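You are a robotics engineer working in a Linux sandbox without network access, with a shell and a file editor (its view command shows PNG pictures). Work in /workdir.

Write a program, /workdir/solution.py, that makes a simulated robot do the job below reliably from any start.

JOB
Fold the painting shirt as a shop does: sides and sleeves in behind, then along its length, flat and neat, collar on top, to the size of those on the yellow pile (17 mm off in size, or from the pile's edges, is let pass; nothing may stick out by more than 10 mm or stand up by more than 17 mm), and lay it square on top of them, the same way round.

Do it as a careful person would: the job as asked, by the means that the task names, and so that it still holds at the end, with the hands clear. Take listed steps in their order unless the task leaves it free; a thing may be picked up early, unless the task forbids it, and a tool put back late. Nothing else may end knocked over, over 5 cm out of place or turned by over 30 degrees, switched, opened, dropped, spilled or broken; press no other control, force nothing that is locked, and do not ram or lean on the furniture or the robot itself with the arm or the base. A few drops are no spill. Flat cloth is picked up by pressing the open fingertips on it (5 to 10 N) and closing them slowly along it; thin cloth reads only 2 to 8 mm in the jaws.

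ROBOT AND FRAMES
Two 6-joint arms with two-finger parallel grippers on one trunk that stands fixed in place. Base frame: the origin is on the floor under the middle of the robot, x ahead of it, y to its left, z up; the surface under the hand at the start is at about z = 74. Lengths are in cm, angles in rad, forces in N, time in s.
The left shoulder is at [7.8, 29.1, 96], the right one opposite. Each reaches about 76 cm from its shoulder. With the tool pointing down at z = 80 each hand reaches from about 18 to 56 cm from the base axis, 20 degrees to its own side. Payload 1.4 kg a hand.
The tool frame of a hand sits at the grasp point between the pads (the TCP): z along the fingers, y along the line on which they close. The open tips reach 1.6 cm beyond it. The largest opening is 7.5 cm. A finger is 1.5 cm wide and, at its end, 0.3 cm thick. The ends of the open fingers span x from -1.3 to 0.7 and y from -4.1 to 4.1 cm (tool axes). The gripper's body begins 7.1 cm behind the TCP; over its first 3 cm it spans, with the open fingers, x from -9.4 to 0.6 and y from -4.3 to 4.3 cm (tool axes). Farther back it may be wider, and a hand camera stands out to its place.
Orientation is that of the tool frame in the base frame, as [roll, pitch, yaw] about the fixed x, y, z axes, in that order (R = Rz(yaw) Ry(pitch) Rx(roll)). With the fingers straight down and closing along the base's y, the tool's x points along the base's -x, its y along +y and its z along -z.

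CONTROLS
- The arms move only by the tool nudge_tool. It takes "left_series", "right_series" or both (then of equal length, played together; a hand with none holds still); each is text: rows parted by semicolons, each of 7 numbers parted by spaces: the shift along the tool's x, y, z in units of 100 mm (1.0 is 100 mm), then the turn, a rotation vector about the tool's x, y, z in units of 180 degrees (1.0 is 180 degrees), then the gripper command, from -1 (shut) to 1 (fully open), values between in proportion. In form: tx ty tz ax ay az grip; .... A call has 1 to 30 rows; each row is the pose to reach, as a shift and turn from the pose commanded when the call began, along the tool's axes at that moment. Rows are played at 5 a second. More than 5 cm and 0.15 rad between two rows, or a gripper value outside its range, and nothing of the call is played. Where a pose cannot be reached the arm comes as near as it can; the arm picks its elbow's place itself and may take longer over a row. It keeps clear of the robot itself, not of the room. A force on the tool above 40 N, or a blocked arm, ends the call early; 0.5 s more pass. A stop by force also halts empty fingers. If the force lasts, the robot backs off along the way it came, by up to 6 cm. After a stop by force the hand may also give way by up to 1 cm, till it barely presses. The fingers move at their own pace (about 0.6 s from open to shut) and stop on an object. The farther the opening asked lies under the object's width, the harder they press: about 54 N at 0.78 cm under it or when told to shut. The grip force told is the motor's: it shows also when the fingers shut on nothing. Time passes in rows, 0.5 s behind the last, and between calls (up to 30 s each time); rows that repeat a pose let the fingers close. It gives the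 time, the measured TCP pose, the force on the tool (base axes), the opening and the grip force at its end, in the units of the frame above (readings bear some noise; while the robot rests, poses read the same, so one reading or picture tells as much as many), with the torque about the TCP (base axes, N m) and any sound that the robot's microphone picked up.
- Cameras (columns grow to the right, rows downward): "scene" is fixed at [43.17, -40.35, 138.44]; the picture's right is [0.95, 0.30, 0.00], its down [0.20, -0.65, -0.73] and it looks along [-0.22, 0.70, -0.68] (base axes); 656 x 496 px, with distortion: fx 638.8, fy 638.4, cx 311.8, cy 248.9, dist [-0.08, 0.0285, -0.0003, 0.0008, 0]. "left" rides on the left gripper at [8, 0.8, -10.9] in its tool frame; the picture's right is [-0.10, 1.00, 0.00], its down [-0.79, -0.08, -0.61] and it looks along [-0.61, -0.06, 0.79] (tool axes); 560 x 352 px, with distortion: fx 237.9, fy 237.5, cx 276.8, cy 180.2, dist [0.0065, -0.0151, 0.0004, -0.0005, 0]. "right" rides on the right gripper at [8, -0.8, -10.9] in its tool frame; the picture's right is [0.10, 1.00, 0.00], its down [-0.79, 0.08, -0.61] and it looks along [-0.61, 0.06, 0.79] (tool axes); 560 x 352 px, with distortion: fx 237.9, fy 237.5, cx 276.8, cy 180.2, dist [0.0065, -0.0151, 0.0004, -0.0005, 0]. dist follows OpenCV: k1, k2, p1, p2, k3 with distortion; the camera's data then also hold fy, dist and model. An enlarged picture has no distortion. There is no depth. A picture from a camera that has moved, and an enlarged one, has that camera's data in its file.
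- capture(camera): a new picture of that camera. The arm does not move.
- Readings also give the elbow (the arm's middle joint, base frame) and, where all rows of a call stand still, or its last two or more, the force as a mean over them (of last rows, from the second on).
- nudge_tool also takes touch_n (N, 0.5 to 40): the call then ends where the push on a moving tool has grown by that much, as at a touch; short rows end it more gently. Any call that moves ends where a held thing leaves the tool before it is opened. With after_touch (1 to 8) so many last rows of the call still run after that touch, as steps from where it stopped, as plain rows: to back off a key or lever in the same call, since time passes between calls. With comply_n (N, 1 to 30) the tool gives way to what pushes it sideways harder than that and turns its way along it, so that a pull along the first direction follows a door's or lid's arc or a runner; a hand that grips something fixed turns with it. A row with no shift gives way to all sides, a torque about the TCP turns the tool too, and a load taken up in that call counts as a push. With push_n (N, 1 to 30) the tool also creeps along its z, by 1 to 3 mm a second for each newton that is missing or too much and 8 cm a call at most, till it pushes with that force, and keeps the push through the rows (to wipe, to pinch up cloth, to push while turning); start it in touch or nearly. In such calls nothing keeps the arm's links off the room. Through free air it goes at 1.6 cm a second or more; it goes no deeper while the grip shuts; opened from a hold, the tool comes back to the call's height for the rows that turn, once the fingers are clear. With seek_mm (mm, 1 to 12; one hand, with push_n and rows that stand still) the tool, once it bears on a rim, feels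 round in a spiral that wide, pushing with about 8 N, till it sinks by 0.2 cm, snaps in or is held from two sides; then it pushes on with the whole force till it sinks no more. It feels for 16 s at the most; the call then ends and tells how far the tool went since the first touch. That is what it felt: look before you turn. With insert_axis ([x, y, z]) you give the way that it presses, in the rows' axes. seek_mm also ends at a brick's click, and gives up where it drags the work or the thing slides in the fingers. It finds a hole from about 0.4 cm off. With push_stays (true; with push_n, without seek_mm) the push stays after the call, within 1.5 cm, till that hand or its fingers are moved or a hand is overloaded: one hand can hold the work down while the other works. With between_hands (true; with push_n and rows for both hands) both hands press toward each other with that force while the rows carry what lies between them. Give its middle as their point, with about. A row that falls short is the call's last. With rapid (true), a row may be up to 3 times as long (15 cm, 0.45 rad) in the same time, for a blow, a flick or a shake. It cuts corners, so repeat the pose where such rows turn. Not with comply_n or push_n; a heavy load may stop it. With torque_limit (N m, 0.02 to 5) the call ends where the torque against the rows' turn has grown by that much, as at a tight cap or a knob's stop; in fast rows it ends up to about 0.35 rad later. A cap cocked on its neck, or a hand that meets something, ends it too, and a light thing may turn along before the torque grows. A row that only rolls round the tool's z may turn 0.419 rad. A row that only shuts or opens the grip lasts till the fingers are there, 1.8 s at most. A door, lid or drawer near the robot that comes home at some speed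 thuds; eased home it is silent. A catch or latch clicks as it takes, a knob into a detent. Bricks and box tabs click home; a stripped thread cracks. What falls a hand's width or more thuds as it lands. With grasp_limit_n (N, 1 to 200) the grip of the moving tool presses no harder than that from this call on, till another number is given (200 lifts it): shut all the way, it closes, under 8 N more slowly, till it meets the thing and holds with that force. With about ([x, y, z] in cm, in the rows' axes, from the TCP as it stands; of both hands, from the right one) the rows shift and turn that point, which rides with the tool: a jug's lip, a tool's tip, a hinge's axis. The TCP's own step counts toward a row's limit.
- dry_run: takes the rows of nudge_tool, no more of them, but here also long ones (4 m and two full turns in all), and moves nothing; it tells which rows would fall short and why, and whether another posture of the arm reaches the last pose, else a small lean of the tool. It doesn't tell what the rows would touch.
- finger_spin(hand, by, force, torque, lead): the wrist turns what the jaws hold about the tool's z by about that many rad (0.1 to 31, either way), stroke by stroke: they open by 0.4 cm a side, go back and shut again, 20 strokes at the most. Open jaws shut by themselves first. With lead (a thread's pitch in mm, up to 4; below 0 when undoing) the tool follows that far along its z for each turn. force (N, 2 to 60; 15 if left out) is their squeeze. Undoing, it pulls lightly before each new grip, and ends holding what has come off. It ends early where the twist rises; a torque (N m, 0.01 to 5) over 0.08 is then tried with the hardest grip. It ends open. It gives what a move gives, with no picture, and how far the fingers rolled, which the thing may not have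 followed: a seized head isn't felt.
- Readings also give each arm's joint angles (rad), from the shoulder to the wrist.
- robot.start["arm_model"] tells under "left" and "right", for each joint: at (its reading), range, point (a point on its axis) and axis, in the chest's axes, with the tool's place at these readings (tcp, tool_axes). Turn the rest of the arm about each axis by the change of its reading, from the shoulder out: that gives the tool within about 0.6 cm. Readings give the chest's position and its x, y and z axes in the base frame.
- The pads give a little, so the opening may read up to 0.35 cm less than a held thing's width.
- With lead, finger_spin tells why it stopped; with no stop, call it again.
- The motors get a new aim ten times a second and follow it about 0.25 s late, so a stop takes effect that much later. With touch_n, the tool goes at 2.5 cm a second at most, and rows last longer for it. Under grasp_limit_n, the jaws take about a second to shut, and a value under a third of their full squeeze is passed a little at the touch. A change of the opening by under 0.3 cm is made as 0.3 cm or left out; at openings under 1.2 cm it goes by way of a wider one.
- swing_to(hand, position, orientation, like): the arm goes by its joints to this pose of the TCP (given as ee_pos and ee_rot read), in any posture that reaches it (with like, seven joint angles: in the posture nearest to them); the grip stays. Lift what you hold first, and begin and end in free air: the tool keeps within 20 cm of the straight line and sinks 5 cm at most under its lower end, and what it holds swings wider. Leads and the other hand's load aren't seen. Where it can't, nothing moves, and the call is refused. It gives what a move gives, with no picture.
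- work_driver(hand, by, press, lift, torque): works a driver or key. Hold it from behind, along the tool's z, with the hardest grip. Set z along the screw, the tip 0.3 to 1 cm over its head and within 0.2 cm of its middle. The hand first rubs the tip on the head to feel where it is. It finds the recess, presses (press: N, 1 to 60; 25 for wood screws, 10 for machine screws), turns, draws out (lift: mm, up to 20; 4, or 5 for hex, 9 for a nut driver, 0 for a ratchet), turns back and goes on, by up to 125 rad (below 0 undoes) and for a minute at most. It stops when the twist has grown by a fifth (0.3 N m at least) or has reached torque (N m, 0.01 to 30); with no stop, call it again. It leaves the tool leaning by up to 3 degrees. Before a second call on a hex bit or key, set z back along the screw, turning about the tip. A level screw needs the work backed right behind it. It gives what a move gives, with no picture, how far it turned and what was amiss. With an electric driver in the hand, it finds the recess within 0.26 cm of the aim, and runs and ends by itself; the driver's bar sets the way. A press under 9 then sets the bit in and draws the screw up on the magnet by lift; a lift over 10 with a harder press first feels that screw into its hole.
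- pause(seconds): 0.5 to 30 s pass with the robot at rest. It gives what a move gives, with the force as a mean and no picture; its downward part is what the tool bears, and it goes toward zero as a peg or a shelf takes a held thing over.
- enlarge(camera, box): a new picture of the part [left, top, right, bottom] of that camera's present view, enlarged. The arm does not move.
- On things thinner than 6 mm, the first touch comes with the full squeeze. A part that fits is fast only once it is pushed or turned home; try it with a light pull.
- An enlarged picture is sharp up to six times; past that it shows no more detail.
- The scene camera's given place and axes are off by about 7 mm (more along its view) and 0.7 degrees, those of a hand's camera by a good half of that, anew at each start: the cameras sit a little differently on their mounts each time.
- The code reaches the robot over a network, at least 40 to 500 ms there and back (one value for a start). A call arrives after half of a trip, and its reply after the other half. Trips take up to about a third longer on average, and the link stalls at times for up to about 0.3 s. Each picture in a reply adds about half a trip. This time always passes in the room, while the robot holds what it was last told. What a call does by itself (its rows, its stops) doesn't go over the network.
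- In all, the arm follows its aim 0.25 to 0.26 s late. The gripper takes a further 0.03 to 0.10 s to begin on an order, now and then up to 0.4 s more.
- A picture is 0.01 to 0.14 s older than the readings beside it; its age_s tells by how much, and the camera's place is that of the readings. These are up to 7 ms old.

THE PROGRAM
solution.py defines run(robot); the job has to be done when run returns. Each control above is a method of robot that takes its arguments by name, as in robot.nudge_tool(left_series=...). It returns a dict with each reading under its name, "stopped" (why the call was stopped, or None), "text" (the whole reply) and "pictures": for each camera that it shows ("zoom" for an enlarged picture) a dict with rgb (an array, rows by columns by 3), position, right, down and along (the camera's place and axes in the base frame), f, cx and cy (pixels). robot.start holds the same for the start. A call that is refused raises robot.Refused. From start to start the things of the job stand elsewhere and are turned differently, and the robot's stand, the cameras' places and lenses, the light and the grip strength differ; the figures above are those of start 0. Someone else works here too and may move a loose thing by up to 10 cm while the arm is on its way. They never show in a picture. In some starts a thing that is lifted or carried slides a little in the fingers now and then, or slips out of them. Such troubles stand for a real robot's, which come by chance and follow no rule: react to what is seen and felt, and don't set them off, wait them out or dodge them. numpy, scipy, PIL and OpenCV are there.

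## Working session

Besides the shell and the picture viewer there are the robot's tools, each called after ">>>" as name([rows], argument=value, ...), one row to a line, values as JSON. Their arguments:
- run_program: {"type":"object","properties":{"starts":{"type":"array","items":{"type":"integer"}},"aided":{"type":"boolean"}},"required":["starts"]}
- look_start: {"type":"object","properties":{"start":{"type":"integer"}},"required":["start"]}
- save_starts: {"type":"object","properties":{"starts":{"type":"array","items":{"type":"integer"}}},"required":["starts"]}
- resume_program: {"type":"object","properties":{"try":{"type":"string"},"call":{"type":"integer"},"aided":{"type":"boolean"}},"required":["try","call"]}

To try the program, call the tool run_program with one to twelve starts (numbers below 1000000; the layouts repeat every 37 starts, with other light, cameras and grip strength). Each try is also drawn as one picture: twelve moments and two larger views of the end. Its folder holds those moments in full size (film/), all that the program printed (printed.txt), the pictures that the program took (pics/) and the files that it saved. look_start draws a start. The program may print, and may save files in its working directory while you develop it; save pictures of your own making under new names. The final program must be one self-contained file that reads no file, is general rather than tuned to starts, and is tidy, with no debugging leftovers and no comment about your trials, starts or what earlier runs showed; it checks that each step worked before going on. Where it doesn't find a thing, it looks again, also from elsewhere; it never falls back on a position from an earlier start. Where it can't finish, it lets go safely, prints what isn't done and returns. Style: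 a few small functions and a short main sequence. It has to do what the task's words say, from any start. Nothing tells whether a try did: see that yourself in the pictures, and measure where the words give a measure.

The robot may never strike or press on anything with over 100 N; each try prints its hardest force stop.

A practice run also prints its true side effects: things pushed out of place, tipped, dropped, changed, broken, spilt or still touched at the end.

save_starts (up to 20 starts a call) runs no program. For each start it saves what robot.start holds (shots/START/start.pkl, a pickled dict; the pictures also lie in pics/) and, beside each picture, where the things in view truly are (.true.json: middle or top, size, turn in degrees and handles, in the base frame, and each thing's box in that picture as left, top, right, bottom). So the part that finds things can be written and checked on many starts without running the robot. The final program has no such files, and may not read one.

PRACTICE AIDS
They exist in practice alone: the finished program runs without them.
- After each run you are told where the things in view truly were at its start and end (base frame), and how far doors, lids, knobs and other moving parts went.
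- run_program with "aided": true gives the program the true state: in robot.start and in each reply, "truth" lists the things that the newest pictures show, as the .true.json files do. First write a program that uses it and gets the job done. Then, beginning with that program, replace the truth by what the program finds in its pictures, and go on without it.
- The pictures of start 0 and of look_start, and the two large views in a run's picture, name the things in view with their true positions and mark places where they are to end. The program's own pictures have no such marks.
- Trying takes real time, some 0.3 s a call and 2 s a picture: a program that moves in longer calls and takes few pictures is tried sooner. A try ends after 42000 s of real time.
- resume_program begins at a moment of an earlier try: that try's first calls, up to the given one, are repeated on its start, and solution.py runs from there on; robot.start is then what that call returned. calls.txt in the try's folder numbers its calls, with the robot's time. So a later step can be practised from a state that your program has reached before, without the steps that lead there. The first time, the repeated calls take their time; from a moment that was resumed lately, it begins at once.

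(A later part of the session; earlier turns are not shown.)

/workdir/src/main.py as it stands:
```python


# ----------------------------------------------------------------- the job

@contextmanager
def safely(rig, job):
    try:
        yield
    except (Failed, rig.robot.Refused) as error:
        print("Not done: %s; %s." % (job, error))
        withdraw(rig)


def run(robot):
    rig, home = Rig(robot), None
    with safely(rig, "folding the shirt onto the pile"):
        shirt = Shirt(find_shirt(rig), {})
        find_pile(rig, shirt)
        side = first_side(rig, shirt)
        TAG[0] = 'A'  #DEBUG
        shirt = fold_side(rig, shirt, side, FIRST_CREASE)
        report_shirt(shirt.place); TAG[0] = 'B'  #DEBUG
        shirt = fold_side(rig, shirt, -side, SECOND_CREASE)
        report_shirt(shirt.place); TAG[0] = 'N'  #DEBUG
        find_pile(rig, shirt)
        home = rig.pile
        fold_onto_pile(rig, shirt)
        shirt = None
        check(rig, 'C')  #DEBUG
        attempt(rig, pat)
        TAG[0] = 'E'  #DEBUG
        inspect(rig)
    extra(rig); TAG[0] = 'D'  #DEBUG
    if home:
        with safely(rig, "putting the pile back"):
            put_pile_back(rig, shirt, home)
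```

View /workdir/pics/U.png

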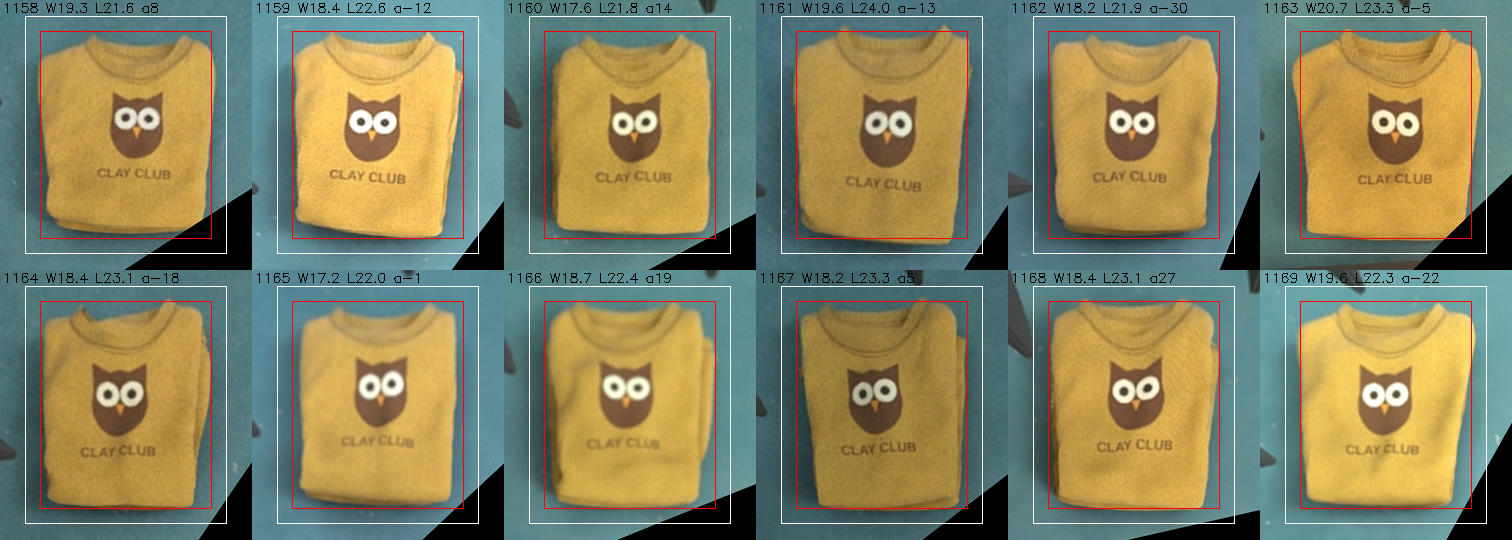

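```bash
cd /workdir; ls -la old src; for f in old/*/job.py; do echo "$f: $(grep -ho '^def [a-z_]*' $f | cut -c5- | tr '\n' ' ')"; done | cut -c1-600; cat reg.py; cat sq.sh; cat dbuild.sh; cat tops.sh
```

```text
old:
total 316
drwxr-xr-x 14 agent agent  4096 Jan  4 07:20 .
drwxr-xr-x  8 agent agent  4096 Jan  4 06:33 ..
-rw-r--r--  1 agent agent 17145 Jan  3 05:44 core.py
-rw-r--r--  1 agent agent  2977 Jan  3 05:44 dbg.py
-rw-r--r--  1 agent agent   825 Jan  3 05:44 e1.py
-rw-r--r--  1 agent agent  1191 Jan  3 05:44 e2.py
-rw-r--r--  1 agent agent  3241 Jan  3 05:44 e3.py
-rw-r--r--  1 agent agent   739 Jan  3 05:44 e4.py
-rw-r--r--  1 agent agent  2180 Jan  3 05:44 e5.py
-rw-r--r--  1 agent agent 50516 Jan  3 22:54 final_034.py
-rw-r--r--  1 agent agent 51974 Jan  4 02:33 final_042.py
-rw-r--r--  1 agent agent 52999 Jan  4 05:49 final_048.py
-rw-r--r--  1 agent agent 53088 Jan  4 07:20 final_050.py
-rw-r--r--  1 agent agent  4872 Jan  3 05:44 plan.py
drwxr-xr-x  2 agent agent  4096 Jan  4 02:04 v10
drwxr-xr-x  2 agent agent  4096 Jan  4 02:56 v11
drwxr-xr-x  2 agent agent  4096 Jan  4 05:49 v12
drwxr-xr-x  2 agent agent  4096 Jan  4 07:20 v13
drwxr-xr-x  2 agent agent  4096 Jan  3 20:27 v2
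drwxr-xr-x  2 agent agent  4096 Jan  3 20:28 v3
drwxr-xr-x  2 agent agent  4096 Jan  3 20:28 v4
drwxr-xr-x  2 agent agent  4096 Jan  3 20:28 v5
drwxr-xr-x  2 agent agent  4096 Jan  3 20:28 v6
drwxr-xr-x  2 agent agent  4096 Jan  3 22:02 v7
drwxr-xr-x  2 agent agent  4096 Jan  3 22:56 v8
drwxr-xr-x  2 agent agent  4096 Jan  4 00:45 v9

src:
total 92
drwxr-xr-x 2 agent agent  4096 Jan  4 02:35 .
drwxr-xr-x 8 agent agent  4096 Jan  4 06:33 ..
-rw-r--r-- 1 agent agent 19634 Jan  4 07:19 core.py
-rw-r--r-- 1 agent agent  3161 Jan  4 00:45 dbg.py
-rw-r--r-- 1 agent agent   439 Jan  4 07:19 e1.py
-rw-r--r-- 1 agent agent 12885 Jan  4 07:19 job.py
-rw-r--r-- 1 agent agent  1102 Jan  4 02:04 main.py
-rw-r--r-- 1 agent agent 12465 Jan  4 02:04 plan.py
-rw-r--r-- 1 agent agent   589 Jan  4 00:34 r1.py
-rw-r--r-- 1 agent agent  1312 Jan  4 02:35 r2.py
-rw-r--r-- 1 agent agent  9089 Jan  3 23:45 see.py
old/v10/job.py: crease_line side_holds first_side work_place or_lay_back carry tuck_side fold_side cross_grips across hanging cramped laying_keys lift_doubled owl_on_pile pile_was_moved lies_well laying_path drape fold_onto_pile square_up pat inspect within_reach push_pile slide_pile put_pile_back 
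old/v11/job.py: crease_line side_holds first_side work_place or_lay_back carry tuck_side fold_side cross_grips across hanging cramped laying_keys lift_doubled owl_on_pile pile_was_moved lies_well laying_path drape fold_onto_pile pat inspect within_reach push_pile slide_pile put_pile_back 
old/v12/job.py: crease_line side_holds first_side work_place or_lay_back carry tuck_side fold_side cross_grips across hanging cramped laying_keys lift_doubled owl_on_pile pile_was_moved lies_well laying_path drape fold_onto_pile pat pile_outline inspect within_reach push_pile slide_pile put_pile_back 
old/v13/job.py: crease_line side_holds first_side work_place or_lay_back carry tuck_side fold_side cross_grips across hanging cramped laying_keys lift_doubled owl_on_pile pile_was_moved lies_well laying_path drape fold_onto_pile pat pile_outline inspect within_reach push_pile slide_pile put_pile_back 
old/v3/job.py: work_place fold_side carry pat fold_onto_pile within_reach push_pile 
old/v4/job.py: crease_line side_holds first_side work_place carry tuck_side fold_side drape_path drape fold_onto_pile pat within_reach push_pile slide_pile 
old/v5/job.py: crease_line side_holds first_side work_place carry tuck_side fold_side drape_grips across laying_keys drape_path drape fold_onto_pile pat within_reach push_pile slide_pile 
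old/v6/job.py: crease_line side_holds first_side work_place carry tuck_side fold_side cross_grips across cramped laying_keys lift_doubled owl_offset laying_path drape fold_onto_pile pat inspect within_reach push_pile slide_pile put_pile_back 
old/v7/job.py: crease_line side_holds first_side work_place carry tuck_side fold_side cross_grips across cramped laying_keys lift_doubled owl_on_pile pile_was_moved lies_well laying_path drape fold_onto_pile pat inspect within_reach push_pile slide_pile put_pile_back 
old/v8/job.py: crease_line side_holds first_side work_place or_lay_back carry tuck_side fold_side cross_grips across cramped laying_keys lift_doubled owl_on_pile pile_was_moved lies_well laying_path drape fold_onto_pile pat inspect within_reach push_pile slide_pile put_pile_back 
old/v9/job.py: crease_line side_holds first_side work_place or_lay_back carry tuck_side fold_side cross_grips across hanging cramped laying_keys lift_doubled owl_on_pile pile_was_moved lies_well laying_path drape fold_onto_pile pat inspect within_reach push_pile slide_pile put_pile_back 
import sys,glob,pickle,cv2,numpy as np,re
import dsol as s
from fin import rect
from scipy import ndimage as ndi
k,h=9,15
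for run in sys.argv[1:]:
  for d in sorted(glob.glob(f'/workdir/runs/{run}_*')):
    try:
        V=pickle.load(open(d+'/views_E.pkl','rb')); F=s.Frame(*pickle.load(open(d+'/state_N.pkl','rb'))['pile'])
    except Exception: continue
    log=open(d+'/log.txt').read(); sol=open(d+'/solution.py').read()
    B=eval(re.search(r'^BASE=(.*)$',sol,re.M)[1]); B.update(eval(log.split('\n')[0]) or {})
    st=pickle.load(open(d+'/state_N.pkl','rb')); folds=st['shirt'][1]
    R=[rect(c,p,F,79.3,k,h) for c,p in V]; im=R[0].copy(); hole=ndi.binary_dilation(im.sum(2)==0,iterations=4); im[hole]=R[-1][hole]
    m=s.colours(dict(rgb=im[...,::-1]))[0]; m=ndi.binary_fill_holes(m); l=ndi.label(m)[0]; m=ndi.binary_erosion(l==l[int(h*k),int(h*k)])
    T=[t for t in V[0][1]['truth'] if t['name']=='painting shirt']; top=T[0]['top_z']-78.2 if T else 0
    f=list(folds.values())
    print(d[-12:].replace('start',''),'lay',int(d.split('start')[-1])%37,'cg',B.get('cg'),B.get('FIRST_CREASE'),B.get('SECOND_CREASE'),'first %2d'%list(folds)[0],np.round(f,1).tolist(),'hem %.1f sh %.1f'%tuple(f[0]+f[1]),'pile %.0f %.0f'%tuple(F.origin[:2]),'W %.1f L %.1f H %.1f'%(m.any(0).sum()/k,m.any(1).sum()/k,top))
export OMP_NUM_THREADS=1
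for t in C S E; do python fin.py $1 $t 6 8; cp pics/C.png pics/q$t.png; done
python - <<'P'
import cv2,numpy as np
I=[cv2.imread('/workdir/pics/q%s.png'%t) for t in 'CSE']; h=I[0].shape[0]//2
cv2.imwrite('/workdir/pics/ALL.png',np.vstack([i[:h] for i in I]+[i[h:] for i in I]))
P
python cor.py $1 E; for d in runs/$1_*; do echo -n "${d##*start} "; grep -h -E "^squeeze|^Drawing|^Not|measures" $d/log.txt | sed 's/np.float64//g; s/The pile with the shirt on it//' | cut -c1-110| tr '\n' ' '; echo; done
python build.py core plan see job main dbg e1 && cp solution.py dsol.py
for d in runs/$1_*; do echo -n "${d##*start} $(head -1 $d/log.txt | tr -d "{}' ") "; grep -E "corners" $d/log.txt | sed -E 's/ corners.*top//' | tr '\n' ' '; grep "^folds" $d/log.txt | tail -1 | sed -E 's/folds \[[^]]*\] [-0-9.]+ //; s/ eyes.*//' | tr '\n' ' '; grep "^shut" $d/log.txt | tail -1 | sed -E 's/\[[^]]*\]//g; s/shut [0-9.]+//' | tr '\n' ' '; grep -E "FAIL|Not done" $d/log.txt | cut -c1-150 | tr '\n' ' '; echo; done
```

```bash
cd /workdir; sed -n 327,840p solution.py
```

```text
def edge_sights(picture):
    """Lines of sight to where yellow cloth borders on the table."""
    cloth, table, yellow = colours(picture)
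    row, col = np.nonzero(cloth & ~ndi.binary_erosion(cloth, border_value=1))
    slope = np.gradient(cv2.GaussianBlur(cloth.astype(np.float32), (0, 0), 2))
    out = -np.array([slope[0][row, col], slope[1][row, col]])
    out /= np.linalg.norm(out, axis=0) + 1e-9
    at = np.array([row, col], float)
    keep = np.all([ndi.map_coordinates(table, at + d * out, order=0) for d in (4, 6)], axis=0)
    at, out = at[:, keep], out[:, keep]
    across = at[..., None] + out[..., None] * np.arange(-3, 3.1, 0.5)
    level = ndi.map_coordinates(yellow, across, order=1, mode="nearest")
    level = np.clip((level - level[:, -1:]) / (level[:, :1] - level[:, -1:] + 1e-6), 0, 1)
    return rays(picture, (at + (level.sum(1) / 2 - 3.25) * out)[::-1].T)


def eye_sights(picture):
    """Lines of sight to what is white within yellow cloth: the eyes of the printed owl."""
    rgb = balanced(picture)
    red, green, blue = cv2.split(rgb)
    inside = ndi.binary_erosion(ndi.binary_fill_holes(colours(picture)[0]), iterations=4)
    around = cv2.medianBlur(rgb.astype(np.uint8), 41)
    row, col = np.nonzero(inside & (blue > 0.62 * red) & (green > around[..., 1]) & (blue > 1.6 * around[..., 2]))
    return rays(picture, np.c_[col, row])


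def fingertip_sights(pictures):
    """Lines of sight to the two open fingertips: what stays dark in all of a hand's pictures."""
    light = cv2.GaussianBlur(np.mean([p["rgb"][..., 1] for p in pictures], axis=0), (0, 0), 0.7)
    cx, cy, f = (pictures[0][key] for key in ("cx", "cy", "f"))
    tips = []
    for side in (-1, 1):
        left, top = int(cx + side * 0.27 * f) - 35, int(cy - 0.13 * f) - 35
        window = light[top:top + 80, left:left + 70]
        labels = ndi.label(window < (np.median(window[:10]) + np.percentile(window, 5)) / 2)[0]
        row, col = np.nonzero(labels == np.bincount(labels[-1])[1:].argmax() + 1)
        tips.append((left + col[row <= row.min() + 2].mean(), top + row.min() - 0.5))
    return rays(pictures[0], tips)


class View:
    """A picture from a hand's camera, with the arm's posture."""

    def __init__(self, rig, arm):
        self.picture = rig.robot.capture(camera=arm.name)["pictures"][arm.name]
        self.arm, self.joints, self.lag = arm, arm.joints, arm.aim - arm.joints
        self.edges, self.eyes = edge_sights(self.picture), eye_sights(self.picture)

    def camera(self, errors=None):
        errors = self.arm.errors if errors is None else errors
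        return self.arm.camera(self.joints + errors[18:] * self.lag, errors)


def scene(rig):
    return rig.robot.capture(camera="scene")["pictures"]["scene"]


def disturbed(rig):
    """Whether the fixed camera shows bare table where cloth lay at the last look."""
    picture = scene(rig)
    red, green, _ = channels(picture)
    table, tint = colours(picture)[1], (green - red) / (green + red + 1)
    table &= tint > 0.7 * np.median(tint[table])     # the dark hands take on a little of the table's tint
    bared = ndi.binary_erosion(colours(rig.scene)[0] & table, iterations=2).sum()
    return bared > 300


def thin(items, count):
    return items[::max(1, len(items) // count)]


def edge_points(views, height):
    return np.concatenate([on_plane(view.edges[::2], view.camera(), height) for view in views])


def eye_points(views, height, near, within=5):
    """The points of the owl's eyes, if they show near this place."""
    points = np.concatenate([on_plane(view.eyes, view.camera(), height) for view in views])
    points = points[np.linalg.norm((points - near)[:, :2], axis=1) < within]
    return points if len(points) > 30 else None


def robust_fit(terms, guess, spread, scales):
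    """Gauss-Newton over terms (indices, function), held to guess by spread; outliers fade out."""
    x = np.array(guess, float)
    for scale in scales:
        normal, pull = np.eye(len(x)), (guess - x) / spread
        for index, function in terms:
            miss = function(x[index])
            slope = np.array([function(x[index] + nudge) - miss
                              for nudge in np.diag(spread[index] * 1e-5)]) / 1e-5
            weighted = slope / (1 + (miss / scale) ** 2) / scale ** 2
            normal[np.ix_(index, index)] += weighted @ slope.T
            pull[index] -= weighted @ miss
        x += spread * np.linalg.solve(normal, pull)
    return x


# ---------------------------------------------------------------- planning

# Balls that cover the hand (place in tool axes, radius) and the arm (link, along, above, radius).
HAND = np.array([(9, 0, -13.8, 1.9), (4, 0, -13.5, 1), (-1.5, 5, -8.8, 1.5), (-1.5, -5, -8.8, 1.5),
                 (-8.4, 3.5, -8.4, 2.1), (-8.4, -3.5, -8.4, 2.1), (-4.5, 0, -11, 3.5), (-4.6, 0, -18, 3.7)])
LINKS = np.array([(1, 11, 0, 3.7), (1, 16, 0, 3.7), (1, 21.5, 0.8, 5.2), (2, 1.5, 3.5, 7.5), (2, 11, 3, 3.8),
                  (2, 16, 2.5, 3.8), (2, 22, 0.8, 4.7), (3, 0.7, -0.3, 5.1), (3, 7.4, 3.1, 3.7), (3, 9.9, 2.3, 3.8)])
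RADII = np.r_[HAND[:, 3], LINKS[:, 3]]


def balls(arm, joints, true=False):
    tip, axes, points = arm.chain(np.atleast_2d(joints), true * arm.errors)
    link = LINKS[:, 0].astype(int)
    along = unit(np.diff(points, axis=1))
    above = np.cross(along, unit(np.cross(UP, along[:, :1])))
    return np.concatenate([tip[:, None] + HAND[:, :3] @ axes.swapaxes(1, 2),
                           points[:, link] + along[:, link] * LINKS[:, 1:2] + above[:, link] * LINKS[:, 2:3]], 1)


def box_gaps(centres, low, high):
    return np.linalg.norm(centres - np.clip(centres, low, high), axis=-1) - RADII


def arm_gaps(first, second):
    return (np.linalg.norm(first[:, :, None] - second[:, None], axis=3) - RADII).min(2) - RADII


def intrusion(rig, postures):
    """How much too near each ball is to the table, the wall, the pile, the trunk or the other arm."""
    read = [balls(arm, joints) for arm, joints in postures.items()]
    gaps = []
    for (arm, joints), centres in zip(postures.items(), read):
        true = balls(arm, joints, True)
        gaps += [true[..., 2] - RADII - TABLE - 1.2, 48 - true[..., 1] - RADII]
        if rig.pile:
            on_pile = np.concatenate([rig.pile.local(true), true[..., 2:]], axis=2)
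            gaps += [box_gaps(on_pile, [-12, -10, 0], [12, 10, 78.2]) - 1.2]
        gaps += [box_gaps(points, [-20, -49, 0], [15, 49, 85.3]) - room
                 for points, room in ((true, 2.3), (centres, rig.trunk_room))]
        gaps += [box_gaps(centres, [6, y, 0], [6, y, 97])[:, :count] - radius
                 for y, count, radius in ((30 * arm.side, len(HAND), 7), (-30 * arm.side, None, 9.5))]
    if len(read) == 2:
        apart = arm_gaps(*read)
        gaps += [apart - 2.2, 0.025 * (apart.min(1, keepdims=True) - 8)]
    return np.maximum(-np.concatenate(gaps, axis=1), 0)


def reach(rig, goals, seeds, level=False):
    """Joints that bring each hand's fingertips to its goal (tip, axes), leaning as they must."""
    def miss(stack):
        postures = dict(zip(goals, np.split(stack, len(goals), axis=1)))
        terms = [8 * intrusion(rig, postures)]
        for arm, joints in postures.items():
            (tip, axes), (at, rot) = goals[arm], arm.true(joints)
            terms += [4 * (at - tip), (rot - axes)[..., 1] * ([6, 6, 80] if level else 3),
                      1.5 * (rot - axes)[..., 2], 60 * np.maximum(0.5 - joints[:, 2:3], 0)]
        return np.concatenate(terms + [0.15 * (stack - seed)], axis=1)
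    seed = np.concatenate([seeds[arm] for arm in goals])
    low, high = np.concatenate([(arm.low + 0.04, arm.high - 0.04) for arm in goals], axis=1)
    best = minimise(miss, seed, low, high)
    return dict(zip(goals, np.split(best, len(goals)))), np.linalg.norm(miss(best[None])[0, :-len(seed)])


def first_guess(arm, tip, yaw):
    away = tip - arm.points[0]
    bearing = np.arctan2(away[1], away[0])
    roll = (yaw - bearing + np.pi) % (2 * np.pi) - np.pi
    return np.array([-arm.side * bearing, 0.8, 1.5, 0.7, 1.57, arm.side * roll])


def between(keys, counts):
    """The first key, then the rows from each key to the next, counts of them each time."""
    return np.concatenate([keys[:1]] + [np.linspace(a, b, n + 1)[1:] for a, b, n in zip(keys, keys[1:], counts)])


def line(middle, yaw, tilt=0.0, taut=0.0, leans=(0.0, 0.0)):
    """A row of a plan: a line that the hands hold, pulled taut at each end, with their extra leans."""
    return np.array([*middle, yaw, tilt, taut, *leans])


def line_goals(grips, row, aside=0.0):
    """Poses of the hands that hold the line at {arm: (offset from its middle, lean, roll)}."""
    middle, (yaw, tilt, taut), extra = row[:3], row[3:6], dict(left=row[6], right=row[7])
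    return {arm: (middle + (offset + np.sign(offset) * taut) * heading(yaw) + [0, aside * arm.side, 0],
                  hand_axes(yaw, lean + extra[arm.name], tilt) @ turn(UP * roll))
            for arm, (offset, lean, roll) in grips.items()}


def first_postures(rig, grips, row):
    """Postures for the first row, found by bringing the hands in from their own sides."""
    postures = {arm: first_guess(arm, tip, row[3] + grips[arm][2])
                for arm, (tip, _) in line_goals(grips, row, 16).items()}
    for aside in (16, 8, 3, 0):
        postures, miss = reach(rig, line_goals(grips, row, aside), postures, level=aside < 5)
    return postures, miss


def trace(rig, grips, rows, first, level):
    """Postures and misses along the rows; a row that came out badly is solved again from the next one."""
    steps = [first]
    for row in rows[1:]:
        steps.append(reach(rig, line_goals(grips, row), steps[-1][0], level))
    for i in range(len(rows) - 2, 0, -1):
        if steps[i][1] > steps[i + 1][1] + 0.5:
            again = reach(rig, line_goals(grips, rows[i]), steps[i + 1][0], level)
            steps[i] = min(steps[i], again, key=lambda step: step[1])
    return [postures for postures, _ in steps], np.array([miss for _, miss in steps])


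def either_way(grips):
    """These grips {arm: (offset, lean)} with each hand either way round."""
    return [{arm: (*grips[arm], roll) for arm, roll in zip(grips, rolls)}
            for rolls in product((0, np.pi), repeat=len(grips))]


def holds(rig, row, choices):
    """(grips, postures, miss) for each choice of grips, the easiest first."""
    return sorted(((grips, *first_postures(rig, grips, row)) for grips in choices), key=lambda hold: hold[2])


def plan(rig, rows, choices, level=False):
    """The best path of postures along rows, among the choices of hold."""
    starts = holds(rig, rows[0], choices)
    paths = [trace(rig, grips, rows, first, level) for grips, *first in starts if first[1] < starts[0][2] + 1]
    path, misses = min(paths, key=lambda found: found[1][0] + found[1].max() + found[1].mean())
    if misses.max() > 8:
        raise Failed("the hands do not reach")
    return path


def shifted(postures, shift):
    return {arm: arm.shifted(joints, shift) for arm, joints in postures.items()}


def follow(rig, path, opening=0.0):
    """Move along path; where one arm comes after the other, in steps too short to catch it up."""
    steps = [{arm: arm.aim for arm in path[0]}]
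    for postures in path:
        last, count = steps[-1], 1
        if len(postures) == 2:
            ends = [balls(arm, [last[arm], postures[arm]]) for arm in postures]
            gaps = arm_gaps(ends[0][[0, 1, 0, 1]], ends[1][[0, 1, 1, 0]]).min(1)
            count = int(np.clip(1 + 3.5 * (gaps[:2].min() - gaps.min()) / max(gaps[:2].min() - 1, 1), 1, 5))
        steps += [{arm: last[arm] + (postures[arm] - last[arm]) * (i + 1) / count for arm in last}
                  for i in range(count)]
    rig.play({arm: [(postures[arm], opening) for postures in steps[1:]] for arm in path[0]})


def travel(rig, arm, joints):
    """Swing to a posture, unless the way there comes too near something."""
    near = intrusion(rig, {arm: np.linspace(arm.aim, joints, 14)}).max(1)
    if near.max() > near[0] + 0.6:
        return False
    try:
        rig.swing(arm, joints)
    except rig.robot.Refused:
        return False
    return True


def park(rig):
    for arm in rig.arms + rig.arms[:1]:
        if abs(arm.aim - PARKED).max() > 0.05:
            travel(rig, arm, PARKED)


def set_opening(rig, arms, opening):
    if any(arm.opening != opening for arm in arms):
        follow(rig, [{arm: arm.aim for arm in arms}], opening)


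def approach(rig, poses, seeds, opening):
    """Bring the hands above these poses, each from its own side, the nearer one first."""
    set_opening(rig, poses, opening)
    for aside in (5, 10, 16):
        goals = {arm: (tip + [0, aside * arm.side, 9], axes) for arm, (tip, axes) in poses.items()}
        above = reach(rig, goals, seeds)[0]
        if all(travel(rig, arm, above[arm]) for arm in sorted(poses, key=lambda arm: poses[arm][0][0])):
            return
    raise Failed("the hands found no way to the shirt")


def press(rig, touch, force, free, opening):
    """Press the open fingertips down from the postures in which they touch, until they bear this force."""
    push, rows = dict.fromkeys(touch, force), [touch]
    for _ in range(4):
        follow(rig, rows + [{arm: arm.pressing(touch[arm], push[arm]) for arm in touch}], opening)
        short = {arm: force - (arm.force[2] - free[arm]) for arm in touch}
        if max(short.values()) < 2.5:
            break
        push, rows = {arm: push[arm] + max(short[arm], 0) for arm in touch}, []


def rehearse(rig, path):
    """Ask the robot whether this path keeps clear of its trunk; if not, later plans leave more room."""
    rows = {arm.name + "_series": rig.series(arm, [np.r_[postures[arm], 0] for postures in path[:30]])
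            for arm in path[0]}
    if "robot's body" in rig.robot.dry_run(**rows)["text"]:
        rig.trunk_room += 1
        raise Failed("the hands would meet the trunk")


def pinch(rig, path, opening, force, thickness):
    """Where path begins, press the open fingertips on the cloth and close them, until they hold this much."""
    postures = path[0]
    poses = {arm: arm.true(joints) for arm, joints in postures.items()}
    approach(rig, poses, postures, opening)
    follow(rig, [shifted(postures, height * UP) for height in (4, 2.5)], opening)
    rehearse(rig, path)
    if disturbed(rig):
        raise Failed("something was moved")
    free = {arm: arm.force[2] for arm in postures}
    touch = {arm: arm.shifted(postures[arm], (poses[arm][0] - arm.pose()[0]) * [0.7, 0.7, 0] + 0.35 * UP)
             for arm in postures}
    widths = np.r_[np.arange(opening, 0, -0.7)[1:], 0]
    for harder in (0, 2, 4):
        press(rig, touch, force + harder, free, opening)
        try:
            rig.play({arm: [(arm.shifted(arm.aim, UP * 0.03 * (i % 2)), width) for i, width in enumerate(widths, 1)]
                      for arm in touch})
        except Failed:
            continue
        touch = {arm: joints for arm, joints in touch.items() if arm.width < thickness}
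        if not touch:
            break
    check_hold(rig)


def check_hold(rig):
    if min(arm.width for arm in rig.arms) < EMPTY:
        raise Failed("a hand holds no cloth")


def withdraw(rig):
    """Open the hands where they are, lift them clear and park them."""
    arms = [arm for arm in rig.arms if abs(arm.aim - PARKED).max() > 0.05]
    for lift in (0, 5, 7) if arms else ():
        aims = {arm: arm.aim for arm in arms}
        goals = {arm: (arm.true(arm.aim)[0] + lift * UP, arm.true(arm.aim)[1]) for arm in arms}
        try:
            follow(rig, [reach(rig, goals, aims)[0] if lift else aims], max(3, *(arm.opening for arm in arms)))
        except (Failed, rig.robot.Refused):
            continue
    park(rig)


def release(rig, path, opening):
    try:
        follow(rig, path, opening)
    except Failed:
        withdraw(rig)


def attempt(rig, step, *arguments):
    """Do a step and park the hands; if it fails, let go first. Tells whether it went through."""
    try:
        step(rig, *arguments)
    except (Failed, rig.robot.Refused) as error:
        print("Drawing back:", error)
        withdraw(rig)
        return False
    park(rig)
    return True


# ----------------------------------------------------------------- finding

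def look(rig, arm, postures):
    views = [View(rig, arm) for joints in postures if travel(rig, arm, joints)]
    park(rig)
    return views


def look_down(rig, arms, target, bearings):
    set_opening(rig, arms, OPEN)
    views = [view for arm in arms
             for view in look(rig, arm, [arm.solve_top_view(target, bearing, 50) for bearing in bearings])]
    if not views:
        raise Failed("no camera could be brought over the table")
    rig.scene = scene(rig)
    return views


def rough_place(points, outline):
    """The frame in which this outline meets the most edge points."""
    size = 200
    cells = np.round(points[:, :2] + [40, 100]).astype(int)
    cells = cells[((cells >= 0) & (cells < size)).all(1)]
    empty = np.ones((size, size), bool)
    empty[cells[:, 0], cells[:, 1]] = False
    near = np.exp(-(ndi.distance_transform_edt(empty) / 2.0) ** 2).astype(np.float32)
    best = []
    for angle in np.arange(-180, 180, 4) * DEGREE:
        corners = outline @ turn(UP * angle)[:2, :2].T + 50
        stencil = cv2.polylines(np.zeros((101, 101), np.float32),
                                [np.int32(corners[:, ::-1].round())], True, 1.0)
        score = cv2.filter2D(near, -1, stencil / stencil.sum(), borderType=cv2.BORDER_CONSTANT)
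        x, y = np.unravel_index(score.argmax(), score.shape)
        best.append((score.max(), x - 40.0, y - 100.0, angle))
    return Frame(*max(best)[1:])


def outline_miss(sights, camera, frame):
    """How far each line of sight misses the spread shirt's outline, in hand-camera pixels."""
    points = on_plane(sights, camera, CLOTH)
    return outside(frame.local(points), OUTLINE) * 240 / np.linalg.norm(points - camera[0], axis=1)


def calibrate(rig, views, shirt):
    """Fit the spread shirt's place and the errors of both arms; also gives the median miss."""
    def view_term(view):
        sights = thin(view.edges[abs(outline_miss(view.edges, view.camera(), shirt)) < 40], 60)
        return lambda x: outline_miss(sights, view.camera(x[3:27] + np.r_[x[27:], np.zeros(18)]), Frame(*x[:3]))

    def tip_term(arm):
        sights = fingertip_sights([view.picture for view in views if view.arm is arm])

        def miss(x):
            seen = (np.array([[0.3, -3.9, 0], [0.3, 3.9, 0]]) - arm.eye - x[:3]) @ turn(x[3:]) @ arm.view
            return 240 * (seen[:, :2] / seen[:, 2:] - sights[:, :2]).ravel()
        return miss

    own = {arm: 3 + 24 * i + np.arange(24) for i, arm in enumerate(rig.arms)}
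    terms = [(np.r_[0:3, own[view.arm], 51 + 6 * i:57 + 6 * i], view_term(view)) for i, view in enumerate(views)]
    terms += [(own[arm][12:18], tip_term(arm)) for arm in rig.arms]
    play = np.tile(DEGREE * np.array([0.17, 0.12, 0.17, 0.27, 0.18, 0.25]), len(views))
    x = robust_fit(terms, np.r_[shirt.values(), USUAL_ERRORS, USUAL_ERRORS, 0 * play],
                   np.r_[50, 50, 1, ERROR_SPREAD, ERROR_SPREAD, play], (20, 10, 5, 3, 2, 1.5, 1.5))
    for arm in rig.arms:
        arm.errors = x[own[arm]]
    return Frame(*x[:3]), np.median(abs(np.concatenate([term(x[index]) for index, term in terms])))


def find_shirt(rig):
    """Look at the spread shirt from many postures, which also tells the errors of both arms."""
    points = [on_plane(edge_sights(p), given_pose(p), CLOTH) for p in rig.robot.start["pictures"].values()]
    shirt = rough_place(np.concatenate(points), OUTLINE)
    park(rig)
    for _ in range(3):
        middle, views = shirt.at(23, 0), []
        for arm in rig.arms:
            views += look(rig, arm, [arm.solve_view(middle + [-back, out * arm.side, up], middle, roll)
                                     for back, out, up, roll in OUTLOOKS])
        if min(sum(view.arm is arm and len(view.edges) > 100 for view in views) for arm in rig.arms) >= 5:
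            shirt, miss = calibrate(rig, views, shirt)
            if miss < 1.5:
                return shirt
        views = look_down(rig, rig.arms, np.array([42.0, 0.0, TABLE]), (0.0, np.pi / 2))
        shirt = rough_place(edge_points(views, CLOTH), OUTLINE)
    raise Failed("the spread shirt was not found")


def fit_pile(views, top, layers):
    """The place of the pile's top shirt, near top, and how far the outline misses."""
    heights = LAYERS[:layers]
    eyes = eye_points(views, heights[-1] + 0.5, top.origin)
    close = outside(top.local(edge_points(views, heights[-1])), FOLDED) < 4
    if eyes is None or close.sum() < 100:
        return top, np.inf
    points = [edge_points(views, height)[close] for height in heights]

    def places(x):
        return [Frame(*x[:3]).moved(*offset) for offset in x[3:].reshape(-1, 3)] + [Frame(*x[:3])]

    def edge_miss(x):
        return np.min([outside(place.local(p), FOLDED) for place, p in zip(places(x), points)], axis=0)

    def eye_miss(x):
        return np.tile(Frame(*x).local(eyes.mean(0)) - FOLDED_EYES, 30)

    x = robust_fit([(np.arange(3 * layers), edge_miss), (np.arange(3), eye_miss)],
                   np.r_[top.values(), [0, 0, 0] * (layers - 1)],
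                   np.r_[5, 5, 0.3, [0.25, 0.25, 0.015] * (layers - 1)], (3, 2, 1, 1, 0.5, 0.5))
    return Frame(*x[:3]), np.minimum(abs(edge_miss(x)), 1.5).mean()


def nearer_arm(rig, point):
    return rig.left if point[1] > 0 else rig.right


def find_pile(rig, shirt):
    """Look for the pile where it is expected, then round the table. With no shirt, that lies on it."""
    layers = 2 if shirt else 3
    for spot in ([rig.pile.origin] if rig.pile else []) + list(PILE_SEARCH):
        for _ in range(3):
            views = look_down(rig, [nearer_arm(rig, spot)], spot + 4 * UP, (0.7, -0.7))
            points = edge_points(views, LAYERS[layers - 1])
            if shirt:
                points = points[outside(shirt.place.local(edge_points(views, CLOTH)), shirt.outline()) > 2]
            x, y, angle = rough_place(points, FOLDED).values()
            angles = angle % (np.pi / 2) + np.arange(-2, 2) * np.pi / 2
            if rig.pile:
                angles = [max(angles, key=lambda angle: np.cos(angle - rig.pile.angle))]
            pile, miss = min((fit_pile(views, Frame(x, y, angle), layers) for angle in angles), key=lambda fit: fit[1])
            if miss > 0.9:
                break
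            spot, last = pile.origin, spot
            if np.linalg.norm(spot - last) < 4:
                rig.pile = pile
                return
    raise Failed("the pile was not found")


class Shirt:
    """Where the shirt lies (origin in the middle of the hem), and how far in its sides are folded."""

    def __init__(self, place, folds):
        self.place, self.folds = place, folds

    def outline(self):
        def half(fold):
            if fold is None:
                return HALF
            return np.r_[[(0, fold[0]), (44.2 - 0.395 * (fold[1] - 6.4), fold[1])], HALF[5:]]
        return np.r_[half(self.folds.get(1)), (half(self.folds.get(-1))[:-1] * [1, -1])[::-1]]
```

```bash
cd /workdir; grep -A32 '^def square_up' old/v10/job.py; cat src/dbg.py src/e1.py src/r1.py src/r2.py; cat build.py final.py; grep -n "DBG\|dbg\|P(" src/job.py src/main.py | cut -c1-200
```

```text
def square_up(rig):
    """Bring the shoulders in to the pile's edges, with an open hand on each side."""
    keys = [across(rig.pile, 6, height, 0, gap) for gap, height in ((3.5, V['sz']), (0, V['sz']), (3.5, V['sz']), (3.5, 12))]
    grips = {rig.left: (-V['sq'], 0.15 + V['sl'], 0), rig.right: (V['sq'], 0.15 - V['sl'], 0)}
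    path = plan(rig, between(keys, [5, 3, 2]), [grips], level=True)
    approach(rig, {arm: arm.true(joints) for arm, joints in path[0].items()}, path[0], 4.5)
    follow(rig, [shifted(path[0], 5 * UP), shifted(path[0], 2 * UP), path[0], path[1]], 4.5)
    sag = {arm: UP * (arm.true(arm.aim)[0] - arm.pose()[0]) for arm in rig.arms}
    path = [{arm: arm.shifted(postures[arm], sag[arm]) for arm in sag} for postures in path]
    follow(rig, path[2:6], 4.5)
    print('squeeze', [(rig.pile.local(a.pose()[0]).round(1).tolist(), a.pose()[0][2].round(1), sag[a][2].round(1)) for a in rig.arms]); snap(rig, 'sq', ('scene',))  #DEBUG
    follow(rig, path[6:], 4.5)


def pat(rig):
    """Press the folded shirt flat with the open fingertips, spot by spot."""
    arm = nearer_arm(rig, rig.pile.origin)
    spots = [line(rig.pile.at(a, b, 5), rig.pile.angle) for a, b in PAT_SPOTS]
    path = plan(rig, spots, either_way({arm: (0, 0)}), level=True)
    approach(rig, {arm: arm.true(path[0][arm])}, path[0], 5)
    rows = []
    for touch in path:
        above, near, down = shifted(touch, 5.5 * UP), shifted(touch, 1.5 * UP), {arm: arm.pressing(touch[arm], 5)}
        rows += [above, above, near, touch, down, down, near, above, above]
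    follow(rig, rows + [shifted(path[-1], 11 * UP)], 5)


def inspect(rig):
    """Look whether the shirt lies face up on the pile and keeps to its edges."""
    views = look_down(rig, [nearer_arm(rig, rig.pile.origin)], rig.pile.at(0, 0, 5), (0.7, -0.7))
    if eye_points(views, LAYERS[2] + 0.6, rig.pile.origin, 4) is None:
        raise Failed("the shirt does not lie face up in the middle of the pile")
    points = rig.pile.local(edge_points(views, LAYERS[2]))


import pickle, time, builtins
def true_frame(truth):
    s=[t for t in truth if t['name']=='painting shirt'][0]
    c=np.array(s['own_corners']); hm=(c[0]+c[1])/2; v=c[3]-c[2]+c[0]-c[1]
    return Frame(hm[0],hm[1],np.arctan2(-v[0],v[1]))
LAY=[(44.9,9.9),(42.0,-0.6),(46.4,-3.0),(43.5,-10.2),(51.6,15.1),(52.3,-6.6),(46.9,5.5),(44.4,13.0),(47.2,1.3),(44.8,6.5),(43.8,2.5),(46.8,12.1),(42.5,4.7),(49.1,2.1),(47.1,0.0),(46.0,-1.4),(46.9,1.8),(46.2,0.1),(52.3,10.9),(50.9,6.9),(42.2,13.9),(50.7,8.5),(45.9,0.9),(43.9,2.6),(47.0,6.8),(43.1,6.0),(43.3,2.0),(46.9,2.2),(43.6,4.6),(43.9,6.9),(43.3,-2.7),(46.0,4.4),(45.7,1.2),(47.6,-4.3),(43.5,11.2),(52.8,6.2),(50.1,7.1)]
def layout(robot):
    s=[t for t in robot.start['truth'] if t['name']=='painting shirt'][0]
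    return int(np.linalg.norm(np.array(LAY)-s['centre'][:2],axis=1).argmin())
def print(*a):
    with open('log.txt','a') as f: builtins.print(*a,file=f)
TAG=['P']; TRUTH=[[]]
def spy(robot):
    class R:
        def __getattr__(s,k): return getattr(robot,k)
        def capture(s,**k):
            r=robot.capture(**k)
            if k['camera']!='scene': TRUTH[0]=r.get('truth',[])
            return r
    return R()
def slabs(T):
    return [Frame(*t['centre'][:2],np.radians(t['yaw']+90)) for t in sorted([t for t in T if t['name'].startswith('folded')],key=lambda t:t['centre'][2])]
def fmt(v): return '(%.1f %.1f %.0f)'%(v[0],v[1],np.degrees(v[2]))
def snap(rig,tag,cams=('scene','left','right')):
    for c in cams: cv2.imwrite('s_%s_%s.png'%(tag,c),rig.robot.capture(camera=c)['pictures'][c]['rgb'][...,::-1])
def keep(rig,views,target,tag=None):
    for v in views: v.picture['target']=target; v.picture['truth']=TRUTH[0]
    pickle.dump([(v.camera(),v.picture) for v in views],open('views_%s.pkl'%(tag or TAG[0]),'wb'))
def report_pile(rig,p,miss):
    T=slabs(TRUTH[0]); print('pile',TAG[0],fmt(p.values()),'miss %.2f'%miss,'err',T and fmt(T[-1].way_to(p)),'lower',len(T)>1 and fmt(T[1].way_to(T[0])))
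def report_shirt(F):
    for t in TRUTH[0]:
        if t['name']=='painting shirt': print(TAG[0],'corners',F.local(np.array(t['own_corners']+[t['neck']])).round(1).tolist(),'top',t['top_z'])
def save(rig,**k):
    pickle.dump(dict(arms=[vars(a) for a in rig.arms],pile=rig.pile.values(),**k),open('state_%s.pkl'%TAG[0],'wb')); print(TAG[0],'ends at',rig.t)
def resume_rig(robot):
    rig=Rig.__new__(Rig); rig.robot=robot; st=pickle.loads(STATE); rig.arms=[]
    for d in st['arms']:
        a=Arm.__new__(Arm); vars(a).update(d); a.read(robot.start); rig.arms.append(a)
    rig.left,rig.right=rig.arms; rig.t=0; rig.trunk_room=3.0; rig.pile=Frame(*st['pile'])
    return rig,st
def sides(rig,F,tag,z=9.5):
    o=[]
    for a,b in ((rig.left,-np.pi/2),(rig.right,np.pi/2)):
        P,m=min((first_postures(rig,{a:(0,l,0)},line(F.at(0,a.side*19,z),F.angle+b)) for l in (1.15,)),key=lambda f:f[1])
        up=reach(rig,{a:(a.true(P[a])[0]+14*UP,a.true(P[a])[1])},P)[0]
        if m<1.5 and travel(rig,a,up[a]):
            follow(rig,[P],OPEN); v=View(rig,a); o.append((v.camera(),v.picture)); follow(rig,[up],OPEN); park(rig)
    pickle.dump((o,F.values()),open('side_%s.pkl'%tag,'wb'))

V={}
BASE={}
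VAR={}
def check(rig,tag):
    TAG[0]=tag; look_down(rig,[rig.right],rig.pile.at(0,0,5),(.7,-.7)); report_shirt(rig.pile)
def extra(rig): rig.pile and report_shirt(rig.pile)
main=run
def run(robot):
    robot=spy(robot); V.update(BASE); V.update(VAR.get(layout(robot),{})); print(VAR.get(layout(robot))); globals().update({k:v for k,v in V.items() if k.isupper()}); t=time.time()
    main(robot); print('real',time.time()-t)

M=[0,0,0]
def run(robot):
    class R: start=pickle.loads(STATE)
    rig=Rig(R); rig.robot=robot; rng=np.random.default_rng(0); O=[]
    for a in rig.arms: a.read(robot.start); a.aim=a.joints
    for i in range(900):
        L=rig.left.aim+rng.normal(size=6)*[.12,.2,.1,0,0,0]; Q=rig.right.aim+rng.normal(size=6)*[.05,.07,.1,.12,.2,.15]+[-.02,0,0,0,0,0]; Q=np.clip(Q,rig.right.low+.03,rig.right.high-.03)
        O.append((L,Q,robot.dry_run(left_series=rig.series(rig.left,[np.r_[L,0]]),right_series=rig.series(rig.right,[np.r_[Q,0]]))['text']))
    pickle.dump(O,open('probe.pkl','wb'))

V={}
def check(rig,tag):
    TAG[0]=tag; look_down(rig,[rig.right],rig.pile.at(0,0,5),(.7,-.7)); report_shirt(rig.pile)
def square_up(rig,a,sq,sl,sz,op):
    keys = [across(rig.pile, a, height, 0, gap) for gap, height in ((12.5-sq, sz), (0, sz), (11.5-sq, sz), (12.5-sq, 12))]
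    grips = {rig.left: (-sq, 0.15 + sl, 0), rig.right: (sq, 0.15 - sl, 0)}
    path = plan(rig, between(keys, [6, 5, 2]), [grips], level=True)
    approach(rig, {arm: arm.true(joints) for arm, joints in path[0].items()}, path[0], op)
    follow(rig, [shifted(path[0], 5 * UP), shifted(path[0], 2 * UP), path[0], path[1]], op)
    sag = {arm: UP * (arm.true(arm.aim)[0] - arm.pose()[0]) for arm in rig.arms}
    path = [{arm: arm.shifted(postures[arm], sag[arm]) for arm in sag} for postures in path]
    follow(rig, path[2:7], op)
    print('squeeze', [(rig.pile.local(a.pose()[0]).round(1).tolist(), a.pose()[0][2].round(1), sag[a][2].round(1)) for a in rig.arms]); snap(rig, 'sq'+TAG[0], ('right',))  #DEBUG
    follow(rig, path[7:], op)
def run(robot):
    robot=spy(robot); rig,st=resume_rig(robot)
    for a in rig.arms: a.aim=PARKED; a.opening=a.width if a.width<7 else OPEN
    attempt(rig,square_up,7,7.2,.3,4.6,4); check(rig,'C')
    attempt(rig,square_up,7,6.0,.3,4.6,4); check(rig,'S')
    attempt(rig,pat); check(rig,'E')
"build.py parts... [state.pkl]: joins src parts into solution.py"
import sys,pickle,json,numpy as np
out=''
for p in sys.argv[1:]:
    if p.endswith('.pkl'): out+='\nSTATE=%r\n'%open(p,'rb').read()
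    elif '=' in p: out+='\n'+p+'\n'
    else: out+=open(f'/workdir/src/{p}.py').read()
open('/workdir/solution.py','w').write(out)
"joins the src parts without their debug lines into solution.py"
text=''.join(open(f'/workdir/src/{p}.py').read() for p in 'core plan see job main'.split())
open('/workdir/solution.py','w').write(''.join(l for l in text.splitlines(True) if '#DEBUG' not in l))
```

```bash
cd /workdir; ls runs | cut -c1-3 | uniq -c | tail -20 | tr '\n' ';'; echo; OMP_NUM_THREADS=1 python reg.py 043 044 045 046 047 049 2>&1 | sed 's/cg None None None//' | cut -c1-150
```

```text
     12 033;     12 034;     12 035;     12 036;      1 037;      1 038;      1 039;     12 040;     12 041;     12 042;      1 043;     12 044;     12 045;     12 046;     12 047;     12 048;     12 049;     12 050;     12 051;     12 052;
Traceback (most recent call last):
  File "/workdir/reg.py", line 12, in <module>
    B=eval(re.search(r'^BASE=(.*)$',sol,re.M)[1]); B.update(eval(log.split('\n')[0]) or {})
           ~~~~~~~~~~~~~~~~~~~~~~~~~~~~~~~~~~^^^
TypeError: 'NoneType' object is not subscriptable
```

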